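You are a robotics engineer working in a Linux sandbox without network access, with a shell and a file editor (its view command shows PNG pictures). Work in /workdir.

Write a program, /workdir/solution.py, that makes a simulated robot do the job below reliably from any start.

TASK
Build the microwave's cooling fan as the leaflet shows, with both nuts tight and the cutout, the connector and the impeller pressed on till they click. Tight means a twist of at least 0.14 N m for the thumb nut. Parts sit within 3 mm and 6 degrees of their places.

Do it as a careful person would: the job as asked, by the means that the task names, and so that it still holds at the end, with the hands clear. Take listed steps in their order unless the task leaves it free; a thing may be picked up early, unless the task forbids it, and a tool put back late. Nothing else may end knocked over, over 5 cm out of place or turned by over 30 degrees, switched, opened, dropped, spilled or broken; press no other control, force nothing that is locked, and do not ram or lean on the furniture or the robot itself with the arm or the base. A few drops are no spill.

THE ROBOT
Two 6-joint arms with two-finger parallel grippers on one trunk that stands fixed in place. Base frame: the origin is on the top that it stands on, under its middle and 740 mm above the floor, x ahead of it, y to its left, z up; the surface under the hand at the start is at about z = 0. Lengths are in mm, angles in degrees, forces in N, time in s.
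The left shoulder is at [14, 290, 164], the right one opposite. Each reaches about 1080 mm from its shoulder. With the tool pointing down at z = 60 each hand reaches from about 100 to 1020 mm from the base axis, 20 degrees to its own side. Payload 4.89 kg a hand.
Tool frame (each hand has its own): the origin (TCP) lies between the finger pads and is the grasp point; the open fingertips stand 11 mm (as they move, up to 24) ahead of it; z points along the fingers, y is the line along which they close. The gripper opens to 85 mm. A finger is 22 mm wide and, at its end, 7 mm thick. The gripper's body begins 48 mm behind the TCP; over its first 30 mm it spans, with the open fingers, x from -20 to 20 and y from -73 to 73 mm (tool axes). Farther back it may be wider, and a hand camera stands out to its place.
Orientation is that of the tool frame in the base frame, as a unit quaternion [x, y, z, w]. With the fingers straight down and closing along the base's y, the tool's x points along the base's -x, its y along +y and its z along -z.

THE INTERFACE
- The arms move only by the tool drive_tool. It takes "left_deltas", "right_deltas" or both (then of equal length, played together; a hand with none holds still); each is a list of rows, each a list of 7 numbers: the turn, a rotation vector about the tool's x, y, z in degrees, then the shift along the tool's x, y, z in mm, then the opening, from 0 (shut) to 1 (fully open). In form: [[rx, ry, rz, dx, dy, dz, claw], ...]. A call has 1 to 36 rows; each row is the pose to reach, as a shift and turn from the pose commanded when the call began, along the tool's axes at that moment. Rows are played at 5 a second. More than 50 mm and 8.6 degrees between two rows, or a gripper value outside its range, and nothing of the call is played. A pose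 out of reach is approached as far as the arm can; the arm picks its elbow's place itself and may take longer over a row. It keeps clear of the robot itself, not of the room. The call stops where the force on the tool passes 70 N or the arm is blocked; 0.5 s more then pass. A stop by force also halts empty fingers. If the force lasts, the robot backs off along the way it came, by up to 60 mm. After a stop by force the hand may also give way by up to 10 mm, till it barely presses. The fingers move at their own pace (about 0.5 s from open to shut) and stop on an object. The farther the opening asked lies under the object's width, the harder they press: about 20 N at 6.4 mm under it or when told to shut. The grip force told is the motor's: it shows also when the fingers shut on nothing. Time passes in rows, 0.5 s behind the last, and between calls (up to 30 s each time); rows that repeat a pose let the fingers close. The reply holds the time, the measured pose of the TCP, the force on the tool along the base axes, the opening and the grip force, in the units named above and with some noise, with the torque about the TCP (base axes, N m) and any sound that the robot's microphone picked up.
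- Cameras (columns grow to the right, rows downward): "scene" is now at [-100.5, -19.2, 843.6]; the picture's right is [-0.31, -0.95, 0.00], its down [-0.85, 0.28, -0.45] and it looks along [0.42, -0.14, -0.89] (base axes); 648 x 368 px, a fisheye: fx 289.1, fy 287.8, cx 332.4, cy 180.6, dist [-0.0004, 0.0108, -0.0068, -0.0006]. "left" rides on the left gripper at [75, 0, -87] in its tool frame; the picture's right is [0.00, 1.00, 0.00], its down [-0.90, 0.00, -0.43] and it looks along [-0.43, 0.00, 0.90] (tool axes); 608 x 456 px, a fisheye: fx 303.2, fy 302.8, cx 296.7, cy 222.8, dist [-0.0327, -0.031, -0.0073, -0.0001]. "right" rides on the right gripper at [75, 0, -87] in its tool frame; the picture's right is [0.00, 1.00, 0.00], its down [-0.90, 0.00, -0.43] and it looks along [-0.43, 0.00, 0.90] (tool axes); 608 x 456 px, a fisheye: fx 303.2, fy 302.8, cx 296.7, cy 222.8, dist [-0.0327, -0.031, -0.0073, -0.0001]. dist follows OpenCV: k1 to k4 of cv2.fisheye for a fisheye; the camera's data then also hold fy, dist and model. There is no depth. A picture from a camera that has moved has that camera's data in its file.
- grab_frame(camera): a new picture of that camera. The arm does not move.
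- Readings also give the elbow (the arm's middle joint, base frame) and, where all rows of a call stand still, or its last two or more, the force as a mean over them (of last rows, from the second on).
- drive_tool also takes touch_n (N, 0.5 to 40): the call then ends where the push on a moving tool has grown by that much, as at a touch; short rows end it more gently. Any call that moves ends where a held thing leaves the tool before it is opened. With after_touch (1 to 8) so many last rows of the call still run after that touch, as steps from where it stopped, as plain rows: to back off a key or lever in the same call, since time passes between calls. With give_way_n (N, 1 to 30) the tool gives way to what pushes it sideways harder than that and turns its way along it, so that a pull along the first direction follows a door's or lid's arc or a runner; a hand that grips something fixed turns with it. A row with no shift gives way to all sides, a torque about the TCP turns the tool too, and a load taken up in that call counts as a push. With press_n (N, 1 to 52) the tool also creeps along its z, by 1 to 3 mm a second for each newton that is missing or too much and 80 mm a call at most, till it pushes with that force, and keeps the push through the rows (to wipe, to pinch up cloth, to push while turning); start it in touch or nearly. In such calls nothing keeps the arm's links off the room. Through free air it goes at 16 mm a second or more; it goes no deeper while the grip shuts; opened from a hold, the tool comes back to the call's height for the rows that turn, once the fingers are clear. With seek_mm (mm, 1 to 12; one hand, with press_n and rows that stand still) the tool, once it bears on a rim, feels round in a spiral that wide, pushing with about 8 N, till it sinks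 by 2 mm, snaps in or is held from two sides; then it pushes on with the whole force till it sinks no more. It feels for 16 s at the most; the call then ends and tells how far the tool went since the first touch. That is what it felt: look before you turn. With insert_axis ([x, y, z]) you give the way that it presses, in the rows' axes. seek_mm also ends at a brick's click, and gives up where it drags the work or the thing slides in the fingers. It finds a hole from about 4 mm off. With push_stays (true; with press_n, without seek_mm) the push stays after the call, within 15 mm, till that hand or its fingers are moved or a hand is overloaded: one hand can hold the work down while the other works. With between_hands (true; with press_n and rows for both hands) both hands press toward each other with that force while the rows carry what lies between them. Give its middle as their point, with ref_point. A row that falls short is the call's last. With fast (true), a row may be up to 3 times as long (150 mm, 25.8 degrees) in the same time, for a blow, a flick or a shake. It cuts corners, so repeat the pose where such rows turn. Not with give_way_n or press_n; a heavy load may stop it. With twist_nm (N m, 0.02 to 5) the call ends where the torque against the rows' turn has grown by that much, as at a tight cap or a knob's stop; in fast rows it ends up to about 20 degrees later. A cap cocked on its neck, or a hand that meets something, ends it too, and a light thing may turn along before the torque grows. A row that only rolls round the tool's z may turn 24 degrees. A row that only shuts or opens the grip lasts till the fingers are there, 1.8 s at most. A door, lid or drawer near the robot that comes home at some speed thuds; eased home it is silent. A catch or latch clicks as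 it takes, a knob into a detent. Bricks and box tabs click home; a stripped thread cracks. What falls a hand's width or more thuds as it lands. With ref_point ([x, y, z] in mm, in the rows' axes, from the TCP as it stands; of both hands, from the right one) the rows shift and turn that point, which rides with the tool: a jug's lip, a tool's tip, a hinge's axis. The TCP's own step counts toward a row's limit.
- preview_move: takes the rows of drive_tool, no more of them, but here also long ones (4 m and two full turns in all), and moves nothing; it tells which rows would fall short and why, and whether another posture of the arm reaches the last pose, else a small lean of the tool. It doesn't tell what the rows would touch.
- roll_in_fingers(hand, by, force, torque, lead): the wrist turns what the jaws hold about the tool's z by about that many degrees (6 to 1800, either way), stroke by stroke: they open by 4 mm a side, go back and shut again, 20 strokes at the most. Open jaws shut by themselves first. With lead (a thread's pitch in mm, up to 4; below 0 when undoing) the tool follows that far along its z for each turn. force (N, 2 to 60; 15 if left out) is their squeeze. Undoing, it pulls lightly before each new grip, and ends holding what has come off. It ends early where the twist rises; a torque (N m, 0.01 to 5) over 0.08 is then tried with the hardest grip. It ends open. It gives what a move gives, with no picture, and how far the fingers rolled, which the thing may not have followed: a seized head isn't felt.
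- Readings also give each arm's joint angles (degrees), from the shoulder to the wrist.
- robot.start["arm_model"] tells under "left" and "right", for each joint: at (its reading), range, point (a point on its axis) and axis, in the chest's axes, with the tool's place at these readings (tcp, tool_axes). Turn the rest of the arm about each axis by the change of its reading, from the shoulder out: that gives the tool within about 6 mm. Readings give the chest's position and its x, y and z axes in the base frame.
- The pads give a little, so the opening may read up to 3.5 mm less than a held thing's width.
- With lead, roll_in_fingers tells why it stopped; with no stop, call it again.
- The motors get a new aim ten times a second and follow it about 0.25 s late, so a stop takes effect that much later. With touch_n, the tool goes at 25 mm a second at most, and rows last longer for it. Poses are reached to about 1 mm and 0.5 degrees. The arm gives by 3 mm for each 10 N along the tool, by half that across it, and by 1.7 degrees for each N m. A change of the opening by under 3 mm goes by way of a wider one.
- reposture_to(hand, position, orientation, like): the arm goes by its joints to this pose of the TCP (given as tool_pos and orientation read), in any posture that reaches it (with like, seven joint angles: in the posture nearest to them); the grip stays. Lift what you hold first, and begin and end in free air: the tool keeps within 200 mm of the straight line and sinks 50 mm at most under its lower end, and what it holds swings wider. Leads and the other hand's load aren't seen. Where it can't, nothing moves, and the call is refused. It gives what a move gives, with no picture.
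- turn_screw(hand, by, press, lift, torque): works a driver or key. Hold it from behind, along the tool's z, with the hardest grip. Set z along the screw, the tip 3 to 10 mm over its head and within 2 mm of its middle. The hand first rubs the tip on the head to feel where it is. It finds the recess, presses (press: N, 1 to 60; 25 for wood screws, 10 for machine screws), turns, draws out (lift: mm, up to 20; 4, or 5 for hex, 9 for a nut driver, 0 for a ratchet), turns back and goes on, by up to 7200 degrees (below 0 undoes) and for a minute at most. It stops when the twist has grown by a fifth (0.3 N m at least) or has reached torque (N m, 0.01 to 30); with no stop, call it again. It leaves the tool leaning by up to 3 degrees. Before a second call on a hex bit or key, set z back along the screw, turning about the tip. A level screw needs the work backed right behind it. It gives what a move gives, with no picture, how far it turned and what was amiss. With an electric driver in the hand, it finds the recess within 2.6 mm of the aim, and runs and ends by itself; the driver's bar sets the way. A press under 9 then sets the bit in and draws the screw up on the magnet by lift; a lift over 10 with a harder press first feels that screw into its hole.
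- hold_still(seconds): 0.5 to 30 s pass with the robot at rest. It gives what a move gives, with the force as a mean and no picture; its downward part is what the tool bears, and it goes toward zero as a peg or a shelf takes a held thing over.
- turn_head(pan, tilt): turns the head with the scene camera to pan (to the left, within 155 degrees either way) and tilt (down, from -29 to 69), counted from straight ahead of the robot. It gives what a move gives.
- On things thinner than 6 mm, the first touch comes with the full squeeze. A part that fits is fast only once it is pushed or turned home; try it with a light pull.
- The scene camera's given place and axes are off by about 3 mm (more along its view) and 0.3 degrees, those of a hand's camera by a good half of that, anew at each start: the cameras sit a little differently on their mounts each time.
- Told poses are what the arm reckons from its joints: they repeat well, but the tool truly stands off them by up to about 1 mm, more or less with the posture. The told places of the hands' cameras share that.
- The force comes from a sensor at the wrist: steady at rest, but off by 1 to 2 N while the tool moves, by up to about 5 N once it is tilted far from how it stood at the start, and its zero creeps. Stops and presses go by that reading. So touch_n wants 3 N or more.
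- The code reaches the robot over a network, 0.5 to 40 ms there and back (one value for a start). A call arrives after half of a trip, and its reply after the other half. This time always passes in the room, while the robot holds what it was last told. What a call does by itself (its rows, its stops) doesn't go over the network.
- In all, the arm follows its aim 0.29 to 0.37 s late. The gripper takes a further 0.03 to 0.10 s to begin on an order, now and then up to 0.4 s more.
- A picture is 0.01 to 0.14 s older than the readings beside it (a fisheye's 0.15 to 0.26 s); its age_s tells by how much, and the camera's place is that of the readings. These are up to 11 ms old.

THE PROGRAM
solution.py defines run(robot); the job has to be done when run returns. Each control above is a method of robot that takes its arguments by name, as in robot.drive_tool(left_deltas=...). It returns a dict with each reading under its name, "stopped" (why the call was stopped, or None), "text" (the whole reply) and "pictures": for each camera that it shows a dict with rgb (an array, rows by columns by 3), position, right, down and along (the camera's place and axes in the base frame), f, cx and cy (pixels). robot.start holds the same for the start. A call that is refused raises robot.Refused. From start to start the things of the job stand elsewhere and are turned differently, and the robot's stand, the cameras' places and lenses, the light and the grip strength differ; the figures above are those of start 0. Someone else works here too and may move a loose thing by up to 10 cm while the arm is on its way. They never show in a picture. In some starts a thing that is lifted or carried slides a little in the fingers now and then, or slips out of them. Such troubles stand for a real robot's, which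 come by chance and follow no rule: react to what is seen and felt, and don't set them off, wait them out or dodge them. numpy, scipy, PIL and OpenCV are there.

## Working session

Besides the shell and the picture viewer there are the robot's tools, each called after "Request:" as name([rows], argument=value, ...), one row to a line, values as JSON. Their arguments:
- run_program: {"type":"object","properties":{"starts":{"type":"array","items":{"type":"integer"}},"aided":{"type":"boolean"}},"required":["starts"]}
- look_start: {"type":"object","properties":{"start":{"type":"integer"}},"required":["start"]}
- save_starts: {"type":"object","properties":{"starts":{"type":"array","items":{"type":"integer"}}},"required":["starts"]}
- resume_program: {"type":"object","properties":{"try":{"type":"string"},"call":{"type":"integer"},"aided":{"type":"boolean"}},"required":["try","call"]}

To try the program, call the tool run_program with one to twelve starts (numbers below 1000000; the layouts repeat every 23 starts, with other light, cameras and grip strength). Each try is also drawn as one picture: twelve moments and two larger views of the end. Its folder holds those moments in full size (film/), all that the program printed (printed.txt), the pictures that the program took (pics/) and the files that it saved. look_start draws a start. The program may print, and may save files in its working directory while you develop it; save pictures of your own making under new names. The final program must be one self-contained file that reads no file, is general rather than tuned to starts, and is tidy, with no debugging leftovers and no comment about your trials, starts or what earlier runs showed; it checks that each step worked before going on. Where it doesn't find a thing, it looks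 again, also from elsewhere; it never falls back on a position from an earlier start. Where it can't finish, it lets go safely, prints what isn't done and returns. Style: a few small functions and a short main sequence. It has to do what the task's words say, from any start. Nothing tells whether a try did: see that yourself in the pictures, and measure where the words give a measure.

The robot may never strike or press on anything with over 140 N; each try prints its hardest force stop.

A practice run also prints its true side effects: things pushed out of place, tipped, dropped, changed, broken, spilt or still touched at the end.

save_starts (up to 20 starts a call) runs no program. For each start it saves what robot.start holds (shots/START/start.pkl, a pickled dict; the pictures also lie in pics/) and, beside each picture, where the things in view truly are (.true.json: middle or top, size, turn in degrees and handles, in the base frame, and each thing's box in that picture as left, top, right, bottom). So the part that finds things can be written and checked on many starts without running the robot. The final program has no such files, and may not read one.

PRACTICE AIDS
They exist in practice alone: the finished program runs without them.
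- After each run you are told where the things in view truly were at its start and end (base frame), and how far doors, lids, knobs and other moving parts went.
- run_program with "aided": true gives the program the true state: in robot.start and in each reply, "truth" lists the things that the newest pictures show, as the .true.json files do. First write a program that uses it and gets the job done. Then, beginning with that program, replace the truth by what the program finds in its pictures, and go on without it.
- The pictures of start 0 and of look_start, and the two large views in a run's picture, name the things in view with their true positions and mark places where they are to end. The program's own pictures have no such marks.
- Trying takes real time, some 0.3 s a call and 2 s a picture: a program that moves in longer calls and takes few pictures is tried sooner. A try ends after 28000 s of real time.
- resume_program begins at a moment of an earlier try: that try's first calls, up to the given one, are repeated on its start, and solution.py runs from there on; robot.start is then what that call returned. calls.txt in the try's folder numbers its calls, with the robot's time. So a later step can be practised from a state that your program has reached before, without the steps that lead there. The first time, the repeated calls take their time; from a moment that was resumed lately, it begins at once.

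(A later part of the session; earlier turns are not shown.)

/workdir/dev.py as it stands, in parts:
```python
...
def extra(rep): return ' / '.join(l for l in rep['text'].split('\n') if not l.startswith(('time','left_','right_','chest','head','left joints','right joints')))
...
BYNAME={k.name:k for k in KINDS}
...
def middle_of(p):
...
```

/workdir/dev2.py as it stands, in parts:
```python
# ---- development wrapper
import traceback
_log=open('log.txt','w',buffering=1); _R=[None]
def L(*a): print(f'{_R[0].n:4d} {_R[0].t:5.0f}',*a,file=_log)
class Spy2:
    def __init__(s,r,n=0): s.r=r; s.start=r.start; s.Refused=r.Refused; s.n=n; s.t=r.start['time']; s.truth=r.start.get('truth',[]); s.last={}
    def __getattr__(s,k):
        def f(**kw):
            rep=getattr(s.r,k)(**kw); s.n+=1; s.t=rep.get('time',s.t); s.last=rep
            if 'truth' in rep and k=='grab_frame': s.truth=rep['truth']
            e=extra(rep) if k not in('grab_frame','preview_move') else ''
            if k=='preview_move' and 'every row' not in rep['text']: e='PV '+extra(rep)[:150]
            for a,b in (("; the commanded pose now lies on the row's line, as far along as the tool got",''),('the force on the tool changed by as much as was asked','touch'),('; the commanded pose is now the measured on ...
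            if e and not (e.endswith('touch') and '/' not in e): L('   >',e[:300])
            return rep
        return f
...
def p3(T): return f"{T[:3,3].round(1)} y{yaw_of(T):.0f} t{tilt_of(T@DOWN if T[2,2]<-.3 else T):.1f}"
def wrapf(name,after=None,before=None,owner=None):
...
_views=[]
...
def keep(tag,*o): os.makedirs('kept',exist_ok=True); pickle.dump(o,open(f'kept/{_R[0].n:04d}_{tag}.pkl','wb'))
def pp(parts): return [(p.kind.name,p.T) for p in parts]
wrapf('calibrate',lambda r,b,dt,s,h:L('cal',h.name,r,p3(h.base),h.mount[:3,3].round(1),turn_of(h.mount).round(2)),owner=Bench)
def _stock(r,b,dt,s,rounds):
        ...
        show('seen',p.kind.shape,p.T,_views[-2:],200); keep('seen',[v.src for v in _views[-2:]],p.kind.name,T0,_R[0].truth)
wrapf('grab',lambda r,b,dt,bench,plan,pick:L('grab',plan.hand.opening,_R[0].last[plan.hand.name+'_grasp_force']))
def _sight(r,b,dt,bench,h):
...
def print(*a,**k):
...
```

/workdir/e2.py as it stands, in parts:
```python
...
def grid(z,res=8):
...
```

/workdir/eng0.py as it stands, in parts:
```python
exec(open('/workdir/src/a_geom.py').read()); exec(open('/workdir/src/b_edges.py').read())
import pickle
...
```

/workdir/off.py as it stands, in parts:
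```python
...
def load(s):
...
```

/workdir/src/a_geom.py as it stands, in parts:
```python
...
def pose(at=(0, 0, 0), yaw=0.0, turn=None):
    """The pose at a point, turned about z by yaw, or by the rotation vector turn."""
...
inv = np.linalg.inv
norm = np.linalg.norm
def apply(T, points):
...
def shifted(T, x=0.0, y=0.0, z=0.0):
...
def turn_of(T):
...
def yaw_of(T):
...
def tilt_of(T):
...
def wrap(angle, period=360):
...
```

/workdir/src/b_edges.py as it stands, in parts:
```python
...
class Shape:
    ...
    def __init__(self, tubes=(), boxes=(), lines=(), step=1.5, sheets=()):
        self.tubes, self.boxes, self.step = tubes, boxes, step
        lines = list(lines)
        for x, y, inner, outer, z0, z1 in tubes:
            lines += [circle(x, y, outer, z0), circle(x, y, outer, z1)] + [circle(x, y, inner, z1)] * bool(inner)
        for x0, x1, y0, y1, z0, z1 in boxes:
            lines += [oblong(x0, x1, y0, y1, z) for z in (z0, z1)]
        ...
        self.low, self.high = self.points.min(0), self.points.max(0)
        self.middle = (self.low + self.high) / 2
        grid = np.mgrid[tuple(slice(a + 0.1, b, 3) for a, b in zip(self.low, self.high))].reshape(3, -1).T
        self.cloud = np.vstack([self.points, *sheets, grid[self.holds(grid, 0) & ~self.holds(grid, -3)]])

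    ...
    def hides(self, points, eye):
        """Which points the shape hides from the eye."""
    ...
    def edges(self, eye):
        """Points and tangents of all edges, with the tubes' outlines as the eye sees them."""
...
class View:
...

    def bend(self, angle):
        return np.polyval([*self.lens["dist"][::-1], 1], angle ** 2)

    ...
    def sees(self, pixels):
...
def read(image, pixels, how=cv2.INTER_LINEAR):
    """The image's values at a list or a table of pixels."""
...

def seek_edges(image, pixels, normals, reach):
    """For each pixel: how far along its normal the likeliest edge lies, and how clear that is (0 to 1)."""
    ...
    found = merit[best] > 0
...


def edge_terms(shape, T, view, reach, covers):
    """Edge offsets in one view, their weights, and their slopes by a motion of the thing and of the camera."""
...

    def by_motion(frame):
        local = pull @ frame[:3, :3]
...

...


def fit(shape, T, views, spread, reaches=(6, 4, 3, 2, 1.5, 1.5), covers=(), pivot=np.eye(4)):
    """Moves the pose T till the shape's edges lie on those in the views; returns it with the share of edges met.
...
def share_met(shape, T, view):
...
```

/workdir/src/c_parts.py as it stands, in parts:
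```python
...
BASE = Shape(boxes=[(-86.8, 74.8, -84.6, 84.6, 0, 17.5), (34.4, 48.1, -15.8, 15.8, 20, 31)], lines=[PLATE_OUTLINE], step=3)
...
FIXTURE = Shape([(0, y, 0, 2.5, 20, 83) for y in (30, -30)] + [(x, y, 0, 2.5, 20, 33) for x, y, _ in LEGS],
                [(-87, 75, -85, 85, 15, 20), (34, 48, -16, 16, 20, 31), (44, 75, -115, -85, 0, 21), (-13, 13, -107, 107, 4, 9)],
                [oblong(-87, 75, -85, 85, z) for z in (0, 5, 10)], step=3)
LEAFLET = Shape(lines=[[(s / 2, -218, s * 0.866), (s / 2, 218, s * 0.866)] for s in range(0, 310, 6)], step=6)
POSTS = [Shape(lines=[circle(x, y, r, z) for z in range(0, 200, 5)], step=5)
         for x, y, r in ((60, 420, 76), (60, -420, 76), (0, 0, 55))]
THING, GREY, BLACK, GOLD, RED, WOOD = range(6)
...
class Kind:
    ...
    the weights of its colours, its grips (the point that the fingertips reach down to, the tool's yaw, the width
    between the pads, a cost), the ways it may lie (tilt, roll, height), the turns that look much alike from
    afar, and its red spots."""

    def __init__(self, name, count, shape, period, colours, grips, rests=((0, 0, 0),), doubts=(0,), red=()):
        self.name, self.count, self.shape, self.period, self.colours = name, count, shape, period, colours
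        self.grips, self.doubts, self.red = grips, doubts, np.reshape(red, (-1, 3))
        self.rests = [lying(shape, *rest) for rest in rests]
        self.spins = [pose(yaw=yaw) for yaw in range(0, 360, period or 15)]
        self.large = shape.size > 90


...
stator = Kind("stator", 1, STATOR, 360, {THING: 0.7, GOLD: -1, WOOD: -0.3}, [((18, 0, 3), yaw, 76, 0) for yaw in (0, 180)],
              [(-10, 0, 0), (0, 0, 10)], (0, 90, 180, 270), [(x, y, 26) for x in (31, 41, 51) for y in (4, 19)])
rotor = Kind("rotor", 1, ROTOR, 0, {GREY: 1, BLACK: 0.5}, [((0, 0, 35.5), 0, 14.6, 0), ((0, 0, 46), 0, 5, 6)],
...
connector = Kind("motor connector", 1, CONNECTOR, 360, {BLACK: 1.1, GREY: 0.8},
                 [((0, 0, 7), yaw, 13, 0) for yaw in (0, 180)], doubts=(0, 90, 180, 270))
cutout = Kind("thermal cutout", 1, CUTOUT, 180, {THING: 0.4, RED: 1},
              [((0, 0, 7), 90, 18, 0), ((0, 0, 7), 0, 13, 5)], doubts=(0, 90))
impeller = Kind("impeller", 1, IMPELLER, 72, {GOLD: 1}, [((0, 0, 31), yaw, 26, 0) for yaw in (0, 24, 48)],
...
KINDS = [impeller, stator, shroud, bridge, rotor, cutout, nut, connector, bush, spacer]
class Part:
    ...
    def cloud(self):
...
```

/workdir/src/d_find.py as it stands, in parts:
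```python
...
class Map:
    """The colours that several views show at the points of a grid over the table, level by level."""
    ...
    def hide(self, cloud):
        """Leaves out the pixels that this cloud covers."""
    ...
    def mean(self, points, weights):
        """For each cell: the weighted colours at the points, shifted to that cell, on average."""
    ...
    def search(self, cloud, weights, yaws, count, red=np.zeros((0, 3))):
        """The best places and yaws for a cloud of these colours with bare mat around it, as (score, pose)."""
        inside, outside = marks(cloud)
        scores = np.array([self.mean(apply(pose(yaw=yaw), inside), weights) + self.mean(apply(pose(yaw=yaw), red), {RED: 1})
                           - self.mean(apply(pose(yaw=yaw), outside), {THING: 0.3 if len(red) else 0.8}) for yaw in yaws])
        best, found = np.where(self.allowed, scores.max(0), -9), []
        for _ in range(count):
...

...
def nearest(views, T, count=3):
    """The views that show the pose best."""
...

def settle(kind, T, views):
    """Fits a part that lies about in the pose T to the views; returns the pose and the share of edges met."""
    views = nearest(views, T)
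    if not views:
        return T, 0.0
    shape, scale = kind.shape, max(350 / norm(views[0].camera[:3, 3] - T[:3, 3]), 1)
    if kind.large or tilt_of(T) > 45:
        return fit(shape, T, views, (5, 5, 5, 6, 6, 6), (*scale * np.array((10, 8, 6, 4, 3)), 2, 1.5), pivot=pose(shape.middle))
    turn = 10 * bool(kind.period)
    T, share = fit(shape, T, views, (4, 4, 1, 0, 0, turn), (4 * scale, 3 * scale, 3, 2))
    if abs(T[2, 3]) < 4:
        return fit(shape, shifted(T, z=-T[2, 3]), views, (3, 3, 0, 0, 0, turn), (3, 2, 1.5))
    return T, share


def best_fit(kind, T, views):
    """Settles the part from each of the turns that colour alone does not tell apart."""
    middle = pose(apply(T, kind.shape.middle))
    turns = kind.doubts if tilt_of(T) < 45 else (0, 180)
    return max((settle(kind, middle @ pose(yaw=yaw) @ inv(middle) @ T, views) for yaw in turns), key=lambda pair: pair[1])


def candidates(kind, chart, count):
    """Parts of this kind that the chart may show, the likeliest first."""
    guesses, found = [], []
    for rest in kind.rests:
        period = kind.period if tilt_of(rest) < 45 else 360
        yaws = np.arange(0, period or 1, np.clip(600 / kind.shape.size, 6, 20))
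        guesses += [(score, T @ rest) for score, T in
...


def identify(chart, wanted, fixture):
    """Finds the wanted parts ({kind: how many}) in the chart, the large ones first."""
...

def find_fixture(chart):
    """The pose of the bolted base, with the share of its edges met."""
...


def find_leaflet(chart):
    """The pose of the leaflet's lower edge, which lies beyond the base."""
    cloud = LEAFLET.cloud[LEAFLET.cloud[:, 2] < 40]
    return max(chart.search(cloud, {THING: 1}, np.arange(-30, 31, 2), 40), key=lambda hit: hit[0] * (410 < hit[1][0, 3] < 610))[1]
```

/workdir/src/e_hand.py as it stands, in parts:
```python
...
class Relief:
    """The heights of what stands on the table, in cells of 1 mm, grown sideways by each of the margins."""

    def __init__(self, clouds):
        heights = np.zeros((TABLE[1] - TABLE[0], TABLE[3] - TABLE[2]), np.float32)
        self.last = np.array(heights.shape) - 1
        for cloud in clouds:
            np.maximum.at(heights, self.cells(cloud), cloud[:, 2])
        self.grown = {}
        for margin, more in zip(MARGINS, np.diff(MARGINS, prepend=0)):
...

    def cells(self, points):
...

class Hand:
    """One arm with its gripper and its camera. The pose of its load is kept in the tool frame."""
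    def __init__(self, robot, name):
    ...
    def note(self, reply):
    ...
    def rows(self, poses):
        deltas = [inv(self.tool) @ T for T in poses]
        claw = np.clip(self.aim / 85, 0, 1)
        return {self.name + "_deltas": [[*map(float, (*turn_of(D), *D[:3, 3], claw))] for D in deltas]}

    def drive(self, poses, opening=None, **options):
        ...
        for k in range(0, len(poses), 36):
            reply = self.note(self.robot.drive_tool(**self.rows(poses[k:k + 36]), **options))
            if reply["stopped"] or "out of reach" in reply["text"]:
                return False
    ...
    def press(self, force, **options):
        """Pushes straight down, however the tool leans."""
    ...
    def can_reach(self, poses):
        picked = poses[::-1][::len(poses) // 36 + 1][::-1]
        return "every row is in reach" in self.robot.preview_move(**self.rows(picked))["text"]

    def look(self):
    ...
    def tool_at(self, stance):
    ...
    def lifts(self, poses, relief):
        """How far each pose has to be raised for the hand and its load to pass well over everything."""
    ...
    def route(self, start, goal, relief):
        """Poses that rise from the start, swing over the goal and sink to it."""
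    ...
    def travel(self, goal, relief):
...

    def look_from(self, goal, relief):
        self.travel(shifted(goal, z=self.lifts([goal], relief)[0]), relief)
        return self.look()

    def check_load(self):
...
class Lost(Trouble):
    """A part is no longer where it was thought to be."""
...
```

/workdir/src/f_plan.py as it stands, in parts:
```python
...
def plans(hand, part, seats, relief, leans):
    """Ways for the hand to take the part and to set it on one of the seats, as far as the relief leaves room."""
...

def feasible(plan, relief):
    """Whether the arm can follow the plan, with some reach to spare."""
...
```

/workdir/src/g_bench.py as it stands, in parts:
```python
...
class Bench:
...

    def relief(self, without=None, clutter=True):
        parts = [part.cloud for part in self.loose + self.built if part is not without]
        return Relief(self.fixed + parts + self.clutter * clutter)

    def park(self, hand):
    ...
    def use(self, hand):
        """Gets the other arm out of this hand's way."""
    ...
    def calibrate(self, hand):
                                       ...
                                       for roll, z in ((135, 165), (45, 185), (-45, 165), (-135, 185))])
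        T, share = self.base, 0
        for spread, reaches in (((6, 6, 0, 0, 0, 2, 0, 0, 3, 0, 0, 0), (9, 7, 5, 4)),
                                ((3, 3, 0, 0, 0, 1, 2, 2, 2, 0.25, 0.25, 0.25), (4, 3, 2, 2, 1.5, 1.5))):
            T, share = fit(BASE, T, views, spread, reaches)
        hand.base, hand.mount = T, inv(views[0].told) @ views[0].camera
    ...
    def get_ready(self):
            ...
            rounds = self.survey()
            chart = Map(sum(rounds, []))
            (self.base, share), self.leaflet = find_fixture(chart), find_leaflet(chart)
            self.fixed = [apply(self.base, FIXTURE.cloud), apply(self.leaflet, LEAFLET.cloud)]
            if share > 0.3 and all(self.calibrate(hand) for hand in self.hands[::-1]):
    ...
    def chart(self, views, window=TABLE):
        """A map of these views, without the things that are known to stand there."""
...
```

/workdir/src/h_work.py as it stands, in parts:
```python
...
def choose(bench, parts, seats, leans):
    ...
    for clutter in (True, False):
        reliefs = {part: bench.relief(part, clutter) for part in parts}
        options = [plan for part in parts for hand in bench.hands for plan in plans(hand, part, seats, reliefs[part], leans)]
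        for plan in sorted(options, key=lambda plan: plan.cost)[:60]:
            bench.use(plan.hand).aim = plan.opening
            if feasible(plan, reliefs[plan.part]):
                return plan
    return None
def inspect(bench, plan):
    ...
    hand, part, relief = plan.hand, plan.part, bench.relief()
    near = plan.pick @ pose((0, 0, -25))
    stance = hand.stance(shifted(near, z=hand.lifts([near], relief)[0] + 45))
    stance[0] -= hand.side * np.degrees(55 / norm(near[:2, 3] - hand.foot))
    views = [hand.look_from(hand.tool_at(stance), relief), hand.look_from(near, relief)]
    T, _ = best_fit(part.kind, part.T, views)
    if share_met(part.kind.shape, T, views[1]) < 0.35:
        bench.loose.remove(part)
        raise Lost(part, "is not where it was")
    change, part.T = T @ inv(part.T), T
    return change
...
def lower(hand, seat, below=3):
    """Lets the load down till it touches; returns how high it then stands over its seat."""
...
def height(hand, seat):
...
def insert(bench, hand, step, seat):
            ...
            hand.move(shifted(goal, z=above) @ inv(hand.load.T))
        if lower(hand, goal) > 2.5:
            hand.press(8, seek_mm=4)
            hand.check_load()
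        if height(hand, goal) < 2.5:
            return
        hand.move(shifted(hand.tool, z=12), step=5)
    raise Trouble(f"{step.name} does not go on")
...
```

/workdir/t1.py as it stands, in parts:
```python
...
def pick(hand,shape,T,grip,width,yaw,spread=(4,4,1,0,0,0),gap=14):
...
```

```bash
cd /workdir && python3 - <<'E'
s=open('src/b_edges.py').read()
s=s.replace("""        self.middle = (self.low + self.high) / 2
""","""        self.middle = np.r_[self.points[:, :2].mean(0), (self.low[2] + self.high[2]) / 2]
""")
s=s.replace("""    def bend(self, angle):""","""    @functools.cached_property
    def grain(self):
        \"\"\"For each pixel: how clear an edge runs there, with the doubled angle of its normal.\"\"\"
        slope = np.stack(np.gradient(self.image, axis=(1, 0)), -1)
        grain = doubled(slope).sum(2) / ((slope ** 2).sum((2, 3))[..., None] + 6 ** 2)
        return cv2.GaussianBlur(grain * self.free[..., None], (0, 0), 1.0)

    def bend(self, angle):""")
s=s.replace('''def seek_edges(''','''def doubled(ways):
    x, y = ways[..., 0], ways[..., 1]
    return np.stack([x * x - y * y, 2 * x * y], -1)


def seek_edges(''')
a=s.index('def edge_terms('); b=s.index('    def by_motion')
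s=s[:a]+'''def outline(shape, T, view, covers=()):
    """The shape's edge points that the view shows, their pixels, the pixels' slopes by the points, and the normals."""
    eye = view.camera[:3, 3]
    points, tangents = shape.edges(apply(inv(T), eye))
    shown = view.sees(view.pixels(apply(T, points)))
    for cover, at in [(shape, T), *covers]:
        shown[shown] = ~cover.hides(apply(inv(at) @ T, points[shown]), apply(inv(at), eye))
    points, tangents = apply(T, points[shown]), tangents[shown] @ T[:3, :3].T
    pixels = view.pixels(points)
    slopes = np.stack([view.pixels(points + 0.01 * axis) - pixels for axis in np.eye(3)], 2) / 0.01
    along = np.einsum("nij,nj->ni", slopes, tangents)
    return points, pixels, slopes, along[:, ::-1] * (1, -1) / (norm(along, axis=1, keepdims=True) + 1e-9)


def scan(shape, poses, views, span, count=3, covers=()):
    """Shifts each of the poses about over the table, by up to the span; returns those that meet the most edges."""
    shifts = np.mgrid[-span:span + 1, -span:span + 1, :1].reshape(3, -1).T
    scores = np.zeros((len(poses), len(shifts)))
    for (k, T), view in itertools.product(enumerate(poses), views):
        _, pixels, slopes, normals = outline(shape, T, view, covers)
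        if len(pixels):
            grain = read(view.grain, pixels[:, None] + shifts @ slopes.transpose(0, 2, 1))
            scores[k] += np.einsum("nsk,nk->s", grain, doubled(normals)) / max(len(pixels), 20)
    cube = scores.reshape(len(poses), 2 * span + 1, -1)
    peaks = np.where(cube == ndimage.maximum_filter(cube, 3), cube, -9).ravel().argsort()[::-1][:count]
    return [shifted(poses[peak // len(shifts)], *shifts[peak % len(shifts)]) for peak in peaks]


def edge_terms(shape, T, view, reach, covers):
    """Edge offsets in one view, their weights, and their slopes by a motion of the thing and of the camera."""
    points, pixels, slopes, normals = outline(shape, T, view, covers)
    if not len(points):
        return np.zeros(0), np.zeros(0), np.zeros((0, 12))
    offsets, weights = seek_edges(view.image, pixels, normals, reach)
    pull = np.einsum("ni,nij->nj", normals, slopes)

'''+s[b:]
open('src/b_edges.py','w').write(s)
E
cat off.py e6.py | head -70; ls runs/022_start3/kept | head -30
```

```text
import pickle,glob,sys,time
exec(''.join(open(f).read() for f in sorted(glob.glob('/workdir/src/[a-y]_*.py'))))
exec(open('/workdir/dev.py').read())
import cv
def load(s):
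    log,truth=pickle.load(open(f'/workdir/sv/{s}.pkl','rb'))
    return [View(p,tool=t,opening=o) for _,p,t,o in log],truth
exec(open('/workdir/off.py').read())
cal=pickle.load(open('sv/cal.pkl','rb')); stats={}
for s in (map(int,sys.argv[1:]) if sys.argv[1:] else range(23)):
    vs,tr=load(s); B,ms,Lf=cal[s]; t0=time.time(); REJ.clear()
    for k,v in enumerate(vs): v.camera=v.told@ms[k//4]
    m=Map(vs); [m.hide(c) for c in (apply(Lf,LEAFLET.cloud),POST.cloud*(76,76,1)+(60,420,0),POST.cloud*(76,76,1)+(60,-420,0),POST.cloud*(55,55,1))]; found=identify(m,{k:k.count for k in KINDS},apply(B,FIXTURE.cloud)); o=''
    tr=[t for t in tr if t['name'] in BYNAME]; used=set()
    for t in tr:
        c=[p for p in found if p.kind.name==t['name'] and norm(middle_of(p)[:2]-t['centre'][:2])<(15 if p.kind is shroud else 12)]
        if not c: o+=f" MISS {t['name']}{t['centre'][:2]}"+''.join(f"[{p.kind.name} {np.array(p.dbg)}]" for p in REJ if norm(middle_of(p)[:2]-t['centre'][:2])<12); continue
        p=c[0]; used.add(id(p)); dy=abs(wrap(yaw_of(p.T)-t['yaw']-90,p.kind.period)) if p.kind.period and t['tilt']<45 and p.kind is not impeller else 0
        e=(*p.dbg,norm(middle_of(p)-t['centre']),dy,abs(tilt_of(p.T)-t['tilt'])); stats.setdefault(t['name'],[]).append(e)
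        if e[2]>(13 if p.kind is shroud else 5) or dy>6 or e[4]>3: o+=f" off {t['name']}{np.array(e)}"
    o+=''.join(f" FALSE {p.kind.name}{p.T[:2,3]}{np.array(p.dbg)}" for p in found if id(p) not in used)
    fr=[p for p in REJ if all(norm(p.T[:2,3]-t['centre'][:2])>12 or (t['name']!=p.kind.name and False) for t in tr)]
    print(s,o,' bestrej %.2f'%max([p.score for p in fr],default=0),'%.0fs'%(time.time()-t0),flush=True)
for n,e in stats.items(): print(f'{n:16s}',len(e),'min',np.min(e,0)[:2],'med',np.median(e,0),'max',np.max(e,0)[2:])
0102_stock.pkl
0122_seen.pkl
0129_held.pkl
0136_put.pkl
0140_seen.pkl
0147_seen.pkl
0157_near.pkl
0165_seen.pkl
0175_near.pkl
0183_seen.pkl
0193_near.pkl
0201_seen.pkl
0211_near.pkl
0219_seen.pkl
0229_near.pkl
0237_seen.pkl
0247_near.pkl
0255_seen.pkl
0265_near.pkl
0273_seen.pkl
0283_near.pkl
0291_seen.pkl
```

View /workdir/runs/022_start22/film.png

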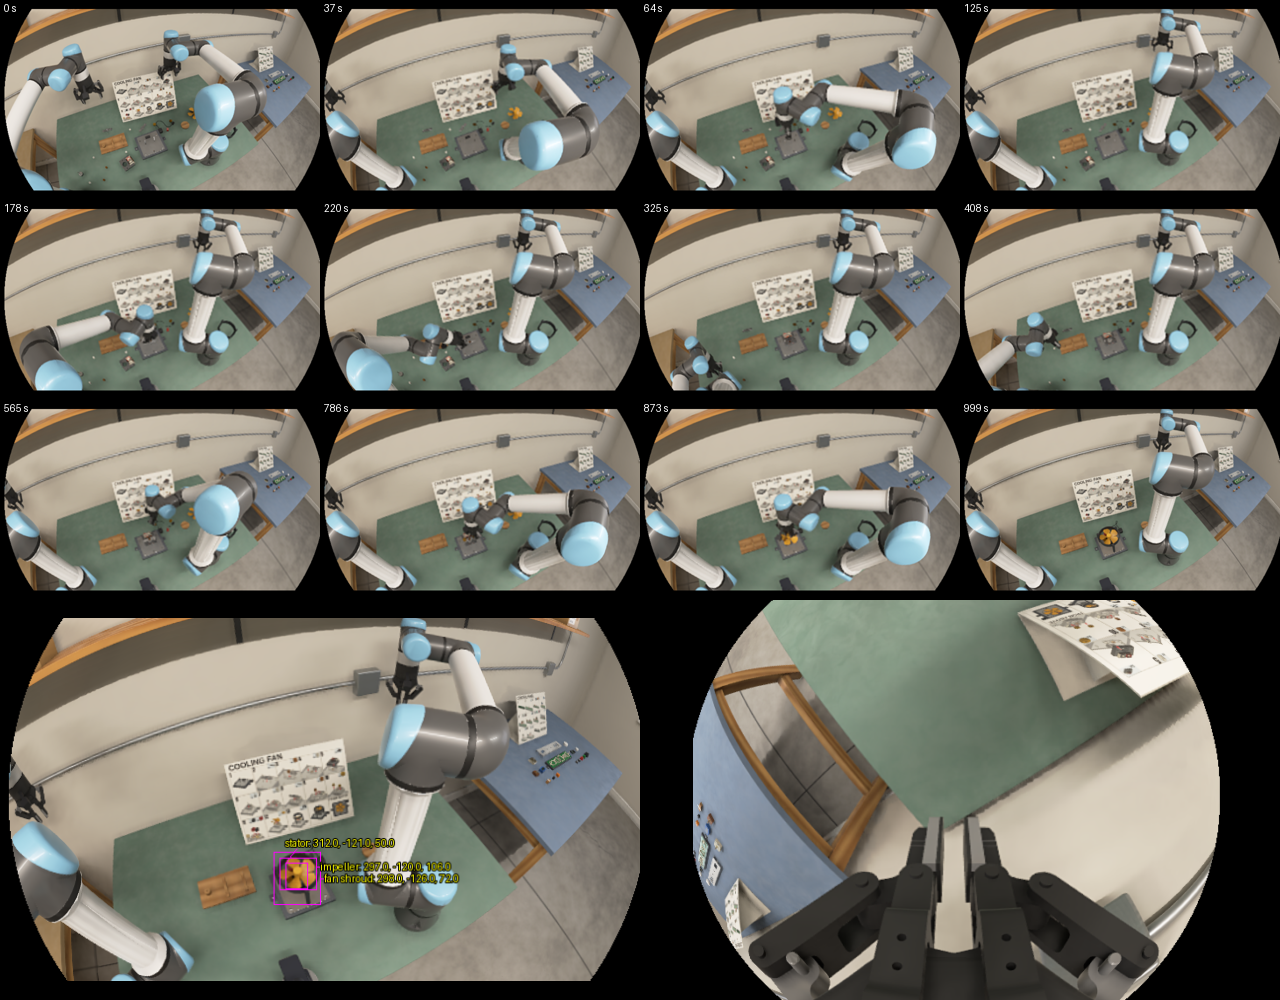

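```bash
cd /workdir && python3 - <<'E'
s=open('src/d_find.py').read()
a=s.index('def settle('); b=s.index('def candidates(')
s=s[:a]+'''def settle(kind, T, views):
    """Fits a part that lies close to the pose T to the views; returns the pose and the share of edges met."""
    shape = kind.shape
    if kind.large or tilt_of(T) > 45:
        return max((fit(shape, T, views, (4, 4, 4, 5, 5, 5), (*wide, 4, 3, 2, 1.5, 1.5), pivot=pose(shape.middle))
                    for wide in ((), (12, 9, 6))), key=lambda pair: pair[1])
    turn = 10 * bool(kind.period)
    T, share = fit(shape, T, views, (3, 3, 1, 0, 0, turn), (4, 3, 2))
    if abs(T[2, 3]) < 4:
        return fit(shape, shifted(T, z=-T[2, 3]), views, (3, 3, 0, 0, 0, turn), (3, 2, 1.5))
    return T, share


def best_fit(kind, T, views):
    """Finds a part within some mm of the pose T, however it is turned; returns the pose and the share of edges met."""
    views, shape = nearest(views, T), kind.shape
    if not views:
        return T, 0.0
    middle = pose(apply(T, shape.middle))
    turns = [pose(yaw=yaw) for yaw in np.arange(0, kind.period or 1, kind.stride)]
    poses = [middle @ turn @ inv(middle) @ T if kind.period == 360 else T @ turn for turn in turns]
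    if tilt_of(T) > 45:
        poses = [middle @ pose(yaw=yaw) @ inv(middle) @ start for start in poses[::3] for yaw in (-8, 0, 8, 172, 180, 188)]
    return max((settle(kind, start, views) for start in [T, *scan(shape, poses, views, 10)]), key=lambda pair: pair[1])


'''+s[b:]
s=s.replace("np.clip(600 / kind.shape.size, 6, 20))","max(kind.stride, 6))")
a=s.index('def find_fixture('); b=s.index('def find_leaflet(')
s=s[:a]+'''def fit_base(T, views):
    """Finds the bolted base within some mm of the pose T; returns the pose and the share of edges met."""
    starts = scan(BASE, [T @ pose(yaw=yaw) for yaw in range(-4, 5)], views, 14)
    return max((fit(BASE, start, views, (3, 3, 0, 0, 0, 2), (4, 3, 2)) for start in starts), key=lambda pair: pair[1])


def find_fixture(chart):
    guesses = chart.search(FIXTURE.cloud[FIXTURE.cloud[:, 2] < 25], {GREY: 1, BLACK: 1}, np.arange(-42, 43, 3), 2)
    return max((fit_base(T, nearest(chart.views, T)) for _, T in guesses), key=lambda pair: pair[1])


'''+s[b:]
open('src/d_find.py','w').write(s)

s=open('src/c_parts.py').read()
s=s.replace("""the ways it may lie (tilt, roll, height), the turns that look much alike from
    afar, and its red spots.""","""the ways it may lie (tilt, roll, height), and its red spots.""")
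s=s.replace("rests=((0, 0, 0),), doubts=(0,), red=())","rests=((0, 0, 0),), red=())")
s=s.replace("self.grips, self.doubts, self.red = grips, doubts, np.reshape(red, (-1, 3))","self.grips, self.red = grips, np.reshape(red, (-1, 3))")
s=s.replace("        self.large = shape.size > 90\n","        self.large, self.stride = shape.size > 90, min(600 / shape.size, 15)\n")
s=s.replace("[(-10, 0, 0), (0, 0, 10)], (0, 90, 180, 270), ","[(-10, 0, 0), (0, 0, 10)], ")
s=s.replace(", doubts=(0, 90, 180, 270))",")").replace(", doubts=(0, 90))",")")
open('src/c_parts.py','w').write(s)
s=open('dev.py').read()
open('dev.py','w').write(s)
E
cat > e7.py <<'E'
exec(open('/workdir/off.py').read())
cal=pickle.load(open('sv/cal.pkl','rb')); stats={}
for s in (map(int,sys.argv[1:]) if sys.argv[1:] else range(23)):
    vs,tr=load(s); B,ms,Lf=cal[s]; t0=time.time()
    B0,q=find_fixture(Map(vs))
    for k,v in enumerate(vs): v.camera=v.told@ms[k//4]
    m=Map(vs); [m.hide(c) for c in [apply(Lf,LEAFLET.cloud)]+[p.cloud for p in POSTS]]; found=identify(m,{k:k.count for k in KINDS},apply(B,FIXTURE.cloud)); o=f'base {B0[:2,3].round(0)} {q:.2f}'
    tr=[t for t in tr if t['name'] in BYNAME]; used=set()
    for t in tr:
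        c=[p for p in found if p.kind.name==t['name'] and norm(middle_of(p)[:2]-t['centre'][:2])<(16 if p.kind is shroud else 12)]
        if not c: o+=f" MISS {t['name']}{t['centre'][:2]}"; continue
        p=c[0]; used.add(id(p)); dy=abs(wrap(yaw_of(p.T)-t['yaw']-90,p.kind.period)) if p.kind.period and t['tilt']<45 and p.kind is not impeller else 0
        e=(p.score,norm(middle_of(p)-t['centre']),dy,abs(tilt_of(p.T)-t['tilt'])); stats.setdefault(t['name'],[]).append(e)
        if e[1]>(15 if p.kind is shroud else 5) or dy>6 or e[3]>3: o+=f" off {t['name']}{np.array(e)}"
    o+=''.join(f" FALSE {p.kind.name}{p.T[:2,3]}{p.score:.2f}" for p in found if id(p) not in used)
    print(s,o,'%.0fs'%(time.time()-t0),flush=True)
E
export OMP_NUM_THREADS=1 OPENBLAS_NUM_THREADS=1; python3 e7.py $(seq 0 11) > /tmp/a.txt 2>&1 & python3 e7.py $(seq 12 22) > /tmp/b.txt 2>&1; wait; cat /tmp/a.txt /tmp/b.txt
```

```text
Still running in the background as job /tmp/bash_jobs.1000/51669a78195a (pid 4153).
```

```bash
cat /tmp/a.txt /tmp/b.txt
```

```text
0 base [295. -71.] 0.59 off stator[ 1.32  4.15  0.08 17.21] 45s
1 base [ 298. -117.] 0.59 off impeller[1.51 5.32 0.   0.48] 47s
2 base [295.  80.] 0.68 61s
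3 base [ 294. -118.] 0.49 MISS rotor[419.0, 119.0] FALSE rotor[ 638.99 -302.93]1.00 53s
4 base [ 298. -119.] 0.58 53s
5 base [ 297. -120.] 0.59 43s
6 base [296.  80.] 0.75 55s
7 base [298. -69.] 0.57 MISS nylon spacer[182.0, 431.0] FALSE nylon spacer[ 582.02 -303.96]1.18 48s
8 base [295. -70.] 0.70 MISS rotor[333.0, 260.0] FALSE rotor[672.33 161.73]1.03 56s
9 base [ 294. -118.] 0.78 off rotor[1.46 6.74 0.   0.  ] 64s
10 base [295. -18.] 0.76 50s
12 base [ 294. -217.] 0.62 MISS fan shroud[130.0, -670.0] off thermal cutout[1.44 1.65 9.34 0.  ] off motor connector[  1.23   1.44 178.38   0.  ] 49s
13 base [ 293. -219.] 0.85 50s
14 base [294.  83.] 0.55 57s
15 base [ 628. -332.] 0.52 MISS fan shroud[161.0, -673.0] MISS thumb nut[187.0, -39.0] FALSE thumb nut[ 687.02 -412.16]0.99 49s
16 base [ 295. -119.] 0.50 55s
17 base [ 296. -120.] 0.82 MISS fan shroud[207.0, -588.0] FALSE fan shroud[ 264.18 -514.28]0.82 48s
18 base [ 297. -119.] 0.46 MISS fan shroud[229.0, -642.0] off impeller[1.44 6.8  0.   0.23] FALSE fan shroud[ 248.59 -573.22]0.82 51s
19 base [ 294. -118.] 0.66 54s
20 base [ 294. -119.] 0.54 MISS nylon spacer[383.0, -170.0] FALSE nylon spacer[ 561.3  -192.54]1.09 70s
21 base [294. -19.] 0.48 55s
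22 base [ 292. -120.] 0.69 49s
```

```bash
cd /workdir && python3 - <<'E'
def sub(f,*pairs):
    s=open(f).read()
    for a,b in zip(pairs[::2],pairs[1::2]):
        assert a in s,(f,a); s=s.replace(a,b)
    open(f,'w').write(s)
sub('src/d_find.py','''        scores = np.array([self.mean(apply(pose(yaw=yaw), inside), weights) + self.mean(apply(pose(yaw=yaw), red), {RED: 1})
                           - self.mean(apply(pose(yaw=yaw), outside), {THING: 0.3 if len(red) else 0.8}) for yaw in yaws])
''','''        terms = (inside, weights), (red, {RED: 1}), (outside, {THING: -0.3} if len(red) else {THING: -0.8, WOOD: 0.6})
        scores = np.array([sum(self.mean(apply(pose(yaw=yaw), points), wanted) for points, wanted in terms) for yaw in yaws])
''','''def find_fixture(chart):
    guesses''','''def find_fixture(views):
    chart = Map(views, (120, 480, -420, 420))
    guesses''',"fit_base(T, nearest(chart.views, T))","fit_base(T, nearest(views, T))",
'''def find_leaflet(chart):
    """The pose of the leaflet's lower edge, which lies beyond the base."""
    cloud = LEAFLET.cloud[LEAFLET.cloud[:, 2] < 40]
    return max(chart.search(cloud, {THING: 1}, np.arange(-30, 31, 2), 40), key=lambda hit: hit[0] * (410 < hit[1][0, 3] < 610))[1]
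''','''def find_leaflet(views):
    """The pose of the leaflet's lower edge, which lies beyond the base."""
    chart = Map(views)
    chart.allowed = abs(chart.grid[..., 0] - 510) < 100
    return chart.search(LEAFLET.cloud[LEAFLET.cloud[:, 2] < 40], {THING: 1}, np.arange(-30, 31, 2), 1)[0][1]
''')
sub('src/e_hand.py','''        deltas = [inv(self.tool) @ T for T in poses]
        claw = np.clip(self.aim / 85, 0, 1)
        return {self.name + "_deltas": [[*map(float, (*turn_of(D), *D[:3, 3], claw))] for D in deltas]}
''','''        deltas = [inv(self.tool) @ T for T in poses]
        claw = np.clip(self.aim / 85, 0, 1)
        return np.array([[*turn_of(D), *D[:3, 3], claw] for D in deltas])
''','''            reply = self.note(self.robot.drive_tool(**self.rows(poses[k:k + 36]), **options))
''','''            rows = self.rows(poses[k:k + 36]).tolist()
            reply = self.note(self.robot.drive_tool(**{self.name + "_deltas": rows}, **options))
''','''        picked = poses[::-1][::len(poses) // 36 + 1][::-1]
        return "every row is in reach" in self.robot.preview_move(**self.rows(picked))["text"]
''','''        rows = self.rows(poses[::-1][::len(poses) // 36 + 1][::-1])
        for last, turn in zip(rows[:, :3], rows[1:, :3]):
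            if norm(turn - last) > 180:
                turn *= 1 - 360 / norm(turn)
        return "every row is in reach" in self.robot.preview_move(**{self.name + "_deltas": rows.tolist()})["text"]
''','''    def look_from(self, goal, relief):
        self.travel(shifted(goal, z=self.lifts([goal], relief)[0]), relief)
''','''    def above(self, T, relief):
        return shifted(T, z=self.lifts([T], relief)[0])

    def look_from(self, goal, relief):
        self.travel(self.above(goal, relief), relief)
''')
s=open('src/f_plan.py').read()
s=s[:s.index('def feasible(')]+'''def lookouts(plan, relief):
    """Two poses on the way to a part from which the hand's camera sees it."""
    roll = plan.hand.stance(plan.pick)[3]
    return [plan.hand.above(plan.pick @ pose((0, 0, -back), turn), relief) for back, turn in ((60, np.copysign(60, roll)), (25, 0))]


def feasible(plan, relief):
    """Whether the arm can follow the plan, with some reach to spare."""
    hand, (far, near) = plan.hand, lookouts(plan, relief)
    inward = (*hand.foot, 0) - plan.pick[:3, 3] * (1, 1, 0)
    spare = shifted(plan.pick, *(8 * inward / norm(inward) - (0, 0, 2)))
    there, back = hand.route(hand.tool, far, relief), hand.route(plan.pick, plan.seat @ plan.hold, relief)
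    return hand.can_reach(thinned(there, 16) + [near, plan.pick, spare] + thinned(back, 16))
'''
open('src/f_plan.py','w').write(s)
sub('src/e_hand.py','self.rows(poses[::-1][::len(poses) // 36 + 1][::-1])','self.rows(thinned(poses, 36))','''class Hand:''','''def thinned(poses, count):
    return poses[::-1][::(len(poses) - 1) // count + 1][::-1]


class Hand:''')
sub('src/g_bench.py','''        T, share = self.base, 0
        for spread, reaches in (((6, 6, 0, 0, 0, 2, 0, 0, 3, 0, 0, 0), (9, 7, 5, 4)),
                                ((3, 3, 0, 0, 0, 1, 2, 2, 2, 0.25, 0.25, 0.25), (4, 3, 2, 2, 1.5, 1.5))):
''','''        T, share = fit_base(self.base, views)
        for spread, reaches in (((3, 3, 0, 0, 0, 1, 1, 1, 3, 0, 0, 0), (6, 5, 4)),
                                ((3, 3, 0, 0, 0, 1, 2, 2, 2, 0.25, 0.25, 0.25), (4, 3, 2, 2, 1.5, 1.5))):
''','''            chart = Map(sum(rounds, []))
            (self.base, share), self.leaflet = find_fixture(chart), find_leaflet(chart)
''','''            (self.base, share), self.leaflet = find_fixture(sum(rounds, [])), find_leaflet(sum(rounds, []))
''','''    def relief(self, without=None, clutter=True):
        parts = [part.cloud for part in self.loose + self.built if part is not without]
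        return Relief(self.fixed + parts + self.clutter * clutter)
''','''    def relief(self, without=None, clutter=True, axis=None):
        """What the hand has to keep clear of, but for one part, and for a stud or shaft that runs along the axis."""
        parts = [part.cloud for part in self.loose + self.built if part is not without]
        points = np.vstack([np.zeros((1, 3)), *self.fixed, *parts, *self.clutter * clutter])
        return Relief(points if axis is None else points[norm(points[:, :2] - axis[:2, 3], axis=1) > 4])
''')
sub('src/e_hand.py','def __init__(self, clouds):','def __init__(self, points):','''        for cloud in clouds:
            np.maximum.at(heights, self.cells(cloud), cloud[:, 2])
''','''        np.maximum.at(heights, self.cells(points), points[:, 2])
''')
sub('src/h_work.py','''        reliefs = {part: bench.relief(part, clutter) for part in parts}
        options = [plan for part in parts for hand in bench.hands for plan in plans(hand, part, seats, reliefs[part], leans)]
        for plan in sorted(options, key=lambda plan: plan.cost)[:60]:
            bench.use(plan.hand).aim = plan.opening
            if feasible(plan, reliefs[plan.part]):
''','''        reliefs = {part: bench.relief(part, clutter, seats[0]) for part in parts}
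        options = [plan for part in parts for hand in bench.hands for plan in plans(hand, part, seats, reliefs[part], leans)]
        relief = bench.relief()
        for plan in sorted(options, key=lambda plan: plan.cost):
            bench.use(plan.hand).aim = plan.opening
            if feasible(plan, relief):
''','''    near = plan.pick @ pose((0, 0, -25))
    stance = hand.stance(shifted(near, z=hand.lifts([near], relief)[0] + 45))
    stance[0] -= hand.side * np.degrees(55 / norm(near[:2, 3] - hand.foot))
    views = [hand.look_from(hand.tool_at(stance), relief), hand.look_from(near, relief)]
    T, _ = best_fit(part.kind, part.T, views)
    if share_met(part.kind.shape, T, views[1]) < 0.35:
        bench.loose.remove(part)
        raise Lost(part, "is not where it was")
''','''    views = [hand.look_from(T, relief) for T in lookouts(plan, relief)]
    T, _ = best_fit(part.kind, part.T, views)
    if share_met(part.kind.shape, T, views[1]) < 0.4:
        bench.loose.remove(part)
        raise Lost(part, "is not where it was")
    T = min((T @ spin for spin in part.kind.spins), key=lambda new: norm(turn_of(inv(new) @ part.T)))
''','''        if lower(hand, goal) > 2.5:
            hand.press(8, seek_mm=4)
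            hand.check_load()
''','''        lower(hand, goal)
        for options in ({}, {"seek_mm": 4}):
            if height(hand, goal) > 2.5:
                hand.press(7, **options)
                hand.check_load()
''')
sub('dev2.py','''            if k=='preview_move' and 'every row' not in rep['text']: e='PV '+extra(rep)[:150]
''','''            if k=='preview_move' and 'every row' not in rep['text']:
                m=re.search(r'(left|right) hand would.*?\\(row (\\d+): ([^;(]*)',rep['text']); s.pv[m.group(1)[0]+':'+m.group(3)[-12:] if m else rep['text'][:80]]+=1
            elif s.pv: L('   PV',dict(s.pv)); s.pv.clear()
''','s.last={}','s.last={}; s.pv=collections.Counter()','import traceback','import traceback, re',
"wrapf('calibrate',lambda r,b,dt,s,h:L('cal',h.name,r,p3(h.base),h.mount[:3,3].round(1),turn_of(h.mount).round(2)),owner=Bench)",
"wrapf('calibrate',lambda r,b,dt,s,h:(L('cal',h.name,r,'%.2f'%np.mean([share_met(BASE,h.base,v) for v in _views[-4:]]),p3(h.base),h.mount[:3,3].round(1),turn_of(h.mount).round(2)),keep('cal',[v.src for v in _views[-4:]],s.base)),owner=Bench)\nwrapf('survey',lambda r,b,dt,s:keep('survey',[[v.src for v in vs] for vs in r],_R[0].seen),owner=Bench)",
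"            if 'truth' in rep and k=='grab_frame': s.truth=rep['truth']","            if 'truth' in rep and k=='grab_frame': s.truth=rep['truth']; s.seen=s.seen[-9:]+[s.truth]",
"s.last={};","s.last={}; s.seen=[];",
"wrapf('grab',","wrapf('grip',lambda r,b,dt,h,o:L('shut',h.opening,p3(h.tool)) if o==0 else None,owner=Hand)\nwrapf('grab',",
"L('grab',plan.hand.opening,_R[0].last[plan.hand.name+'_grasp_force'])","None",
"            if e and not (e.endswith('touch') and '/' not in e)","            if e and not (e.endswith('touch') and '/' not in e and kw.get('touch_n')==5)",
)
E
./mk.sh dev.py dev2.py; cat /tmp/a.txt | tail -1
```

```text
11 base [ 637. -123.] 0.37 MISS nylon spacer[92.0, 296.0] off thermal cutout[1.43 1.53 8.71 0.  ] FALSE nylon spacer[ 691.36 -388.92]1.10 49s
```

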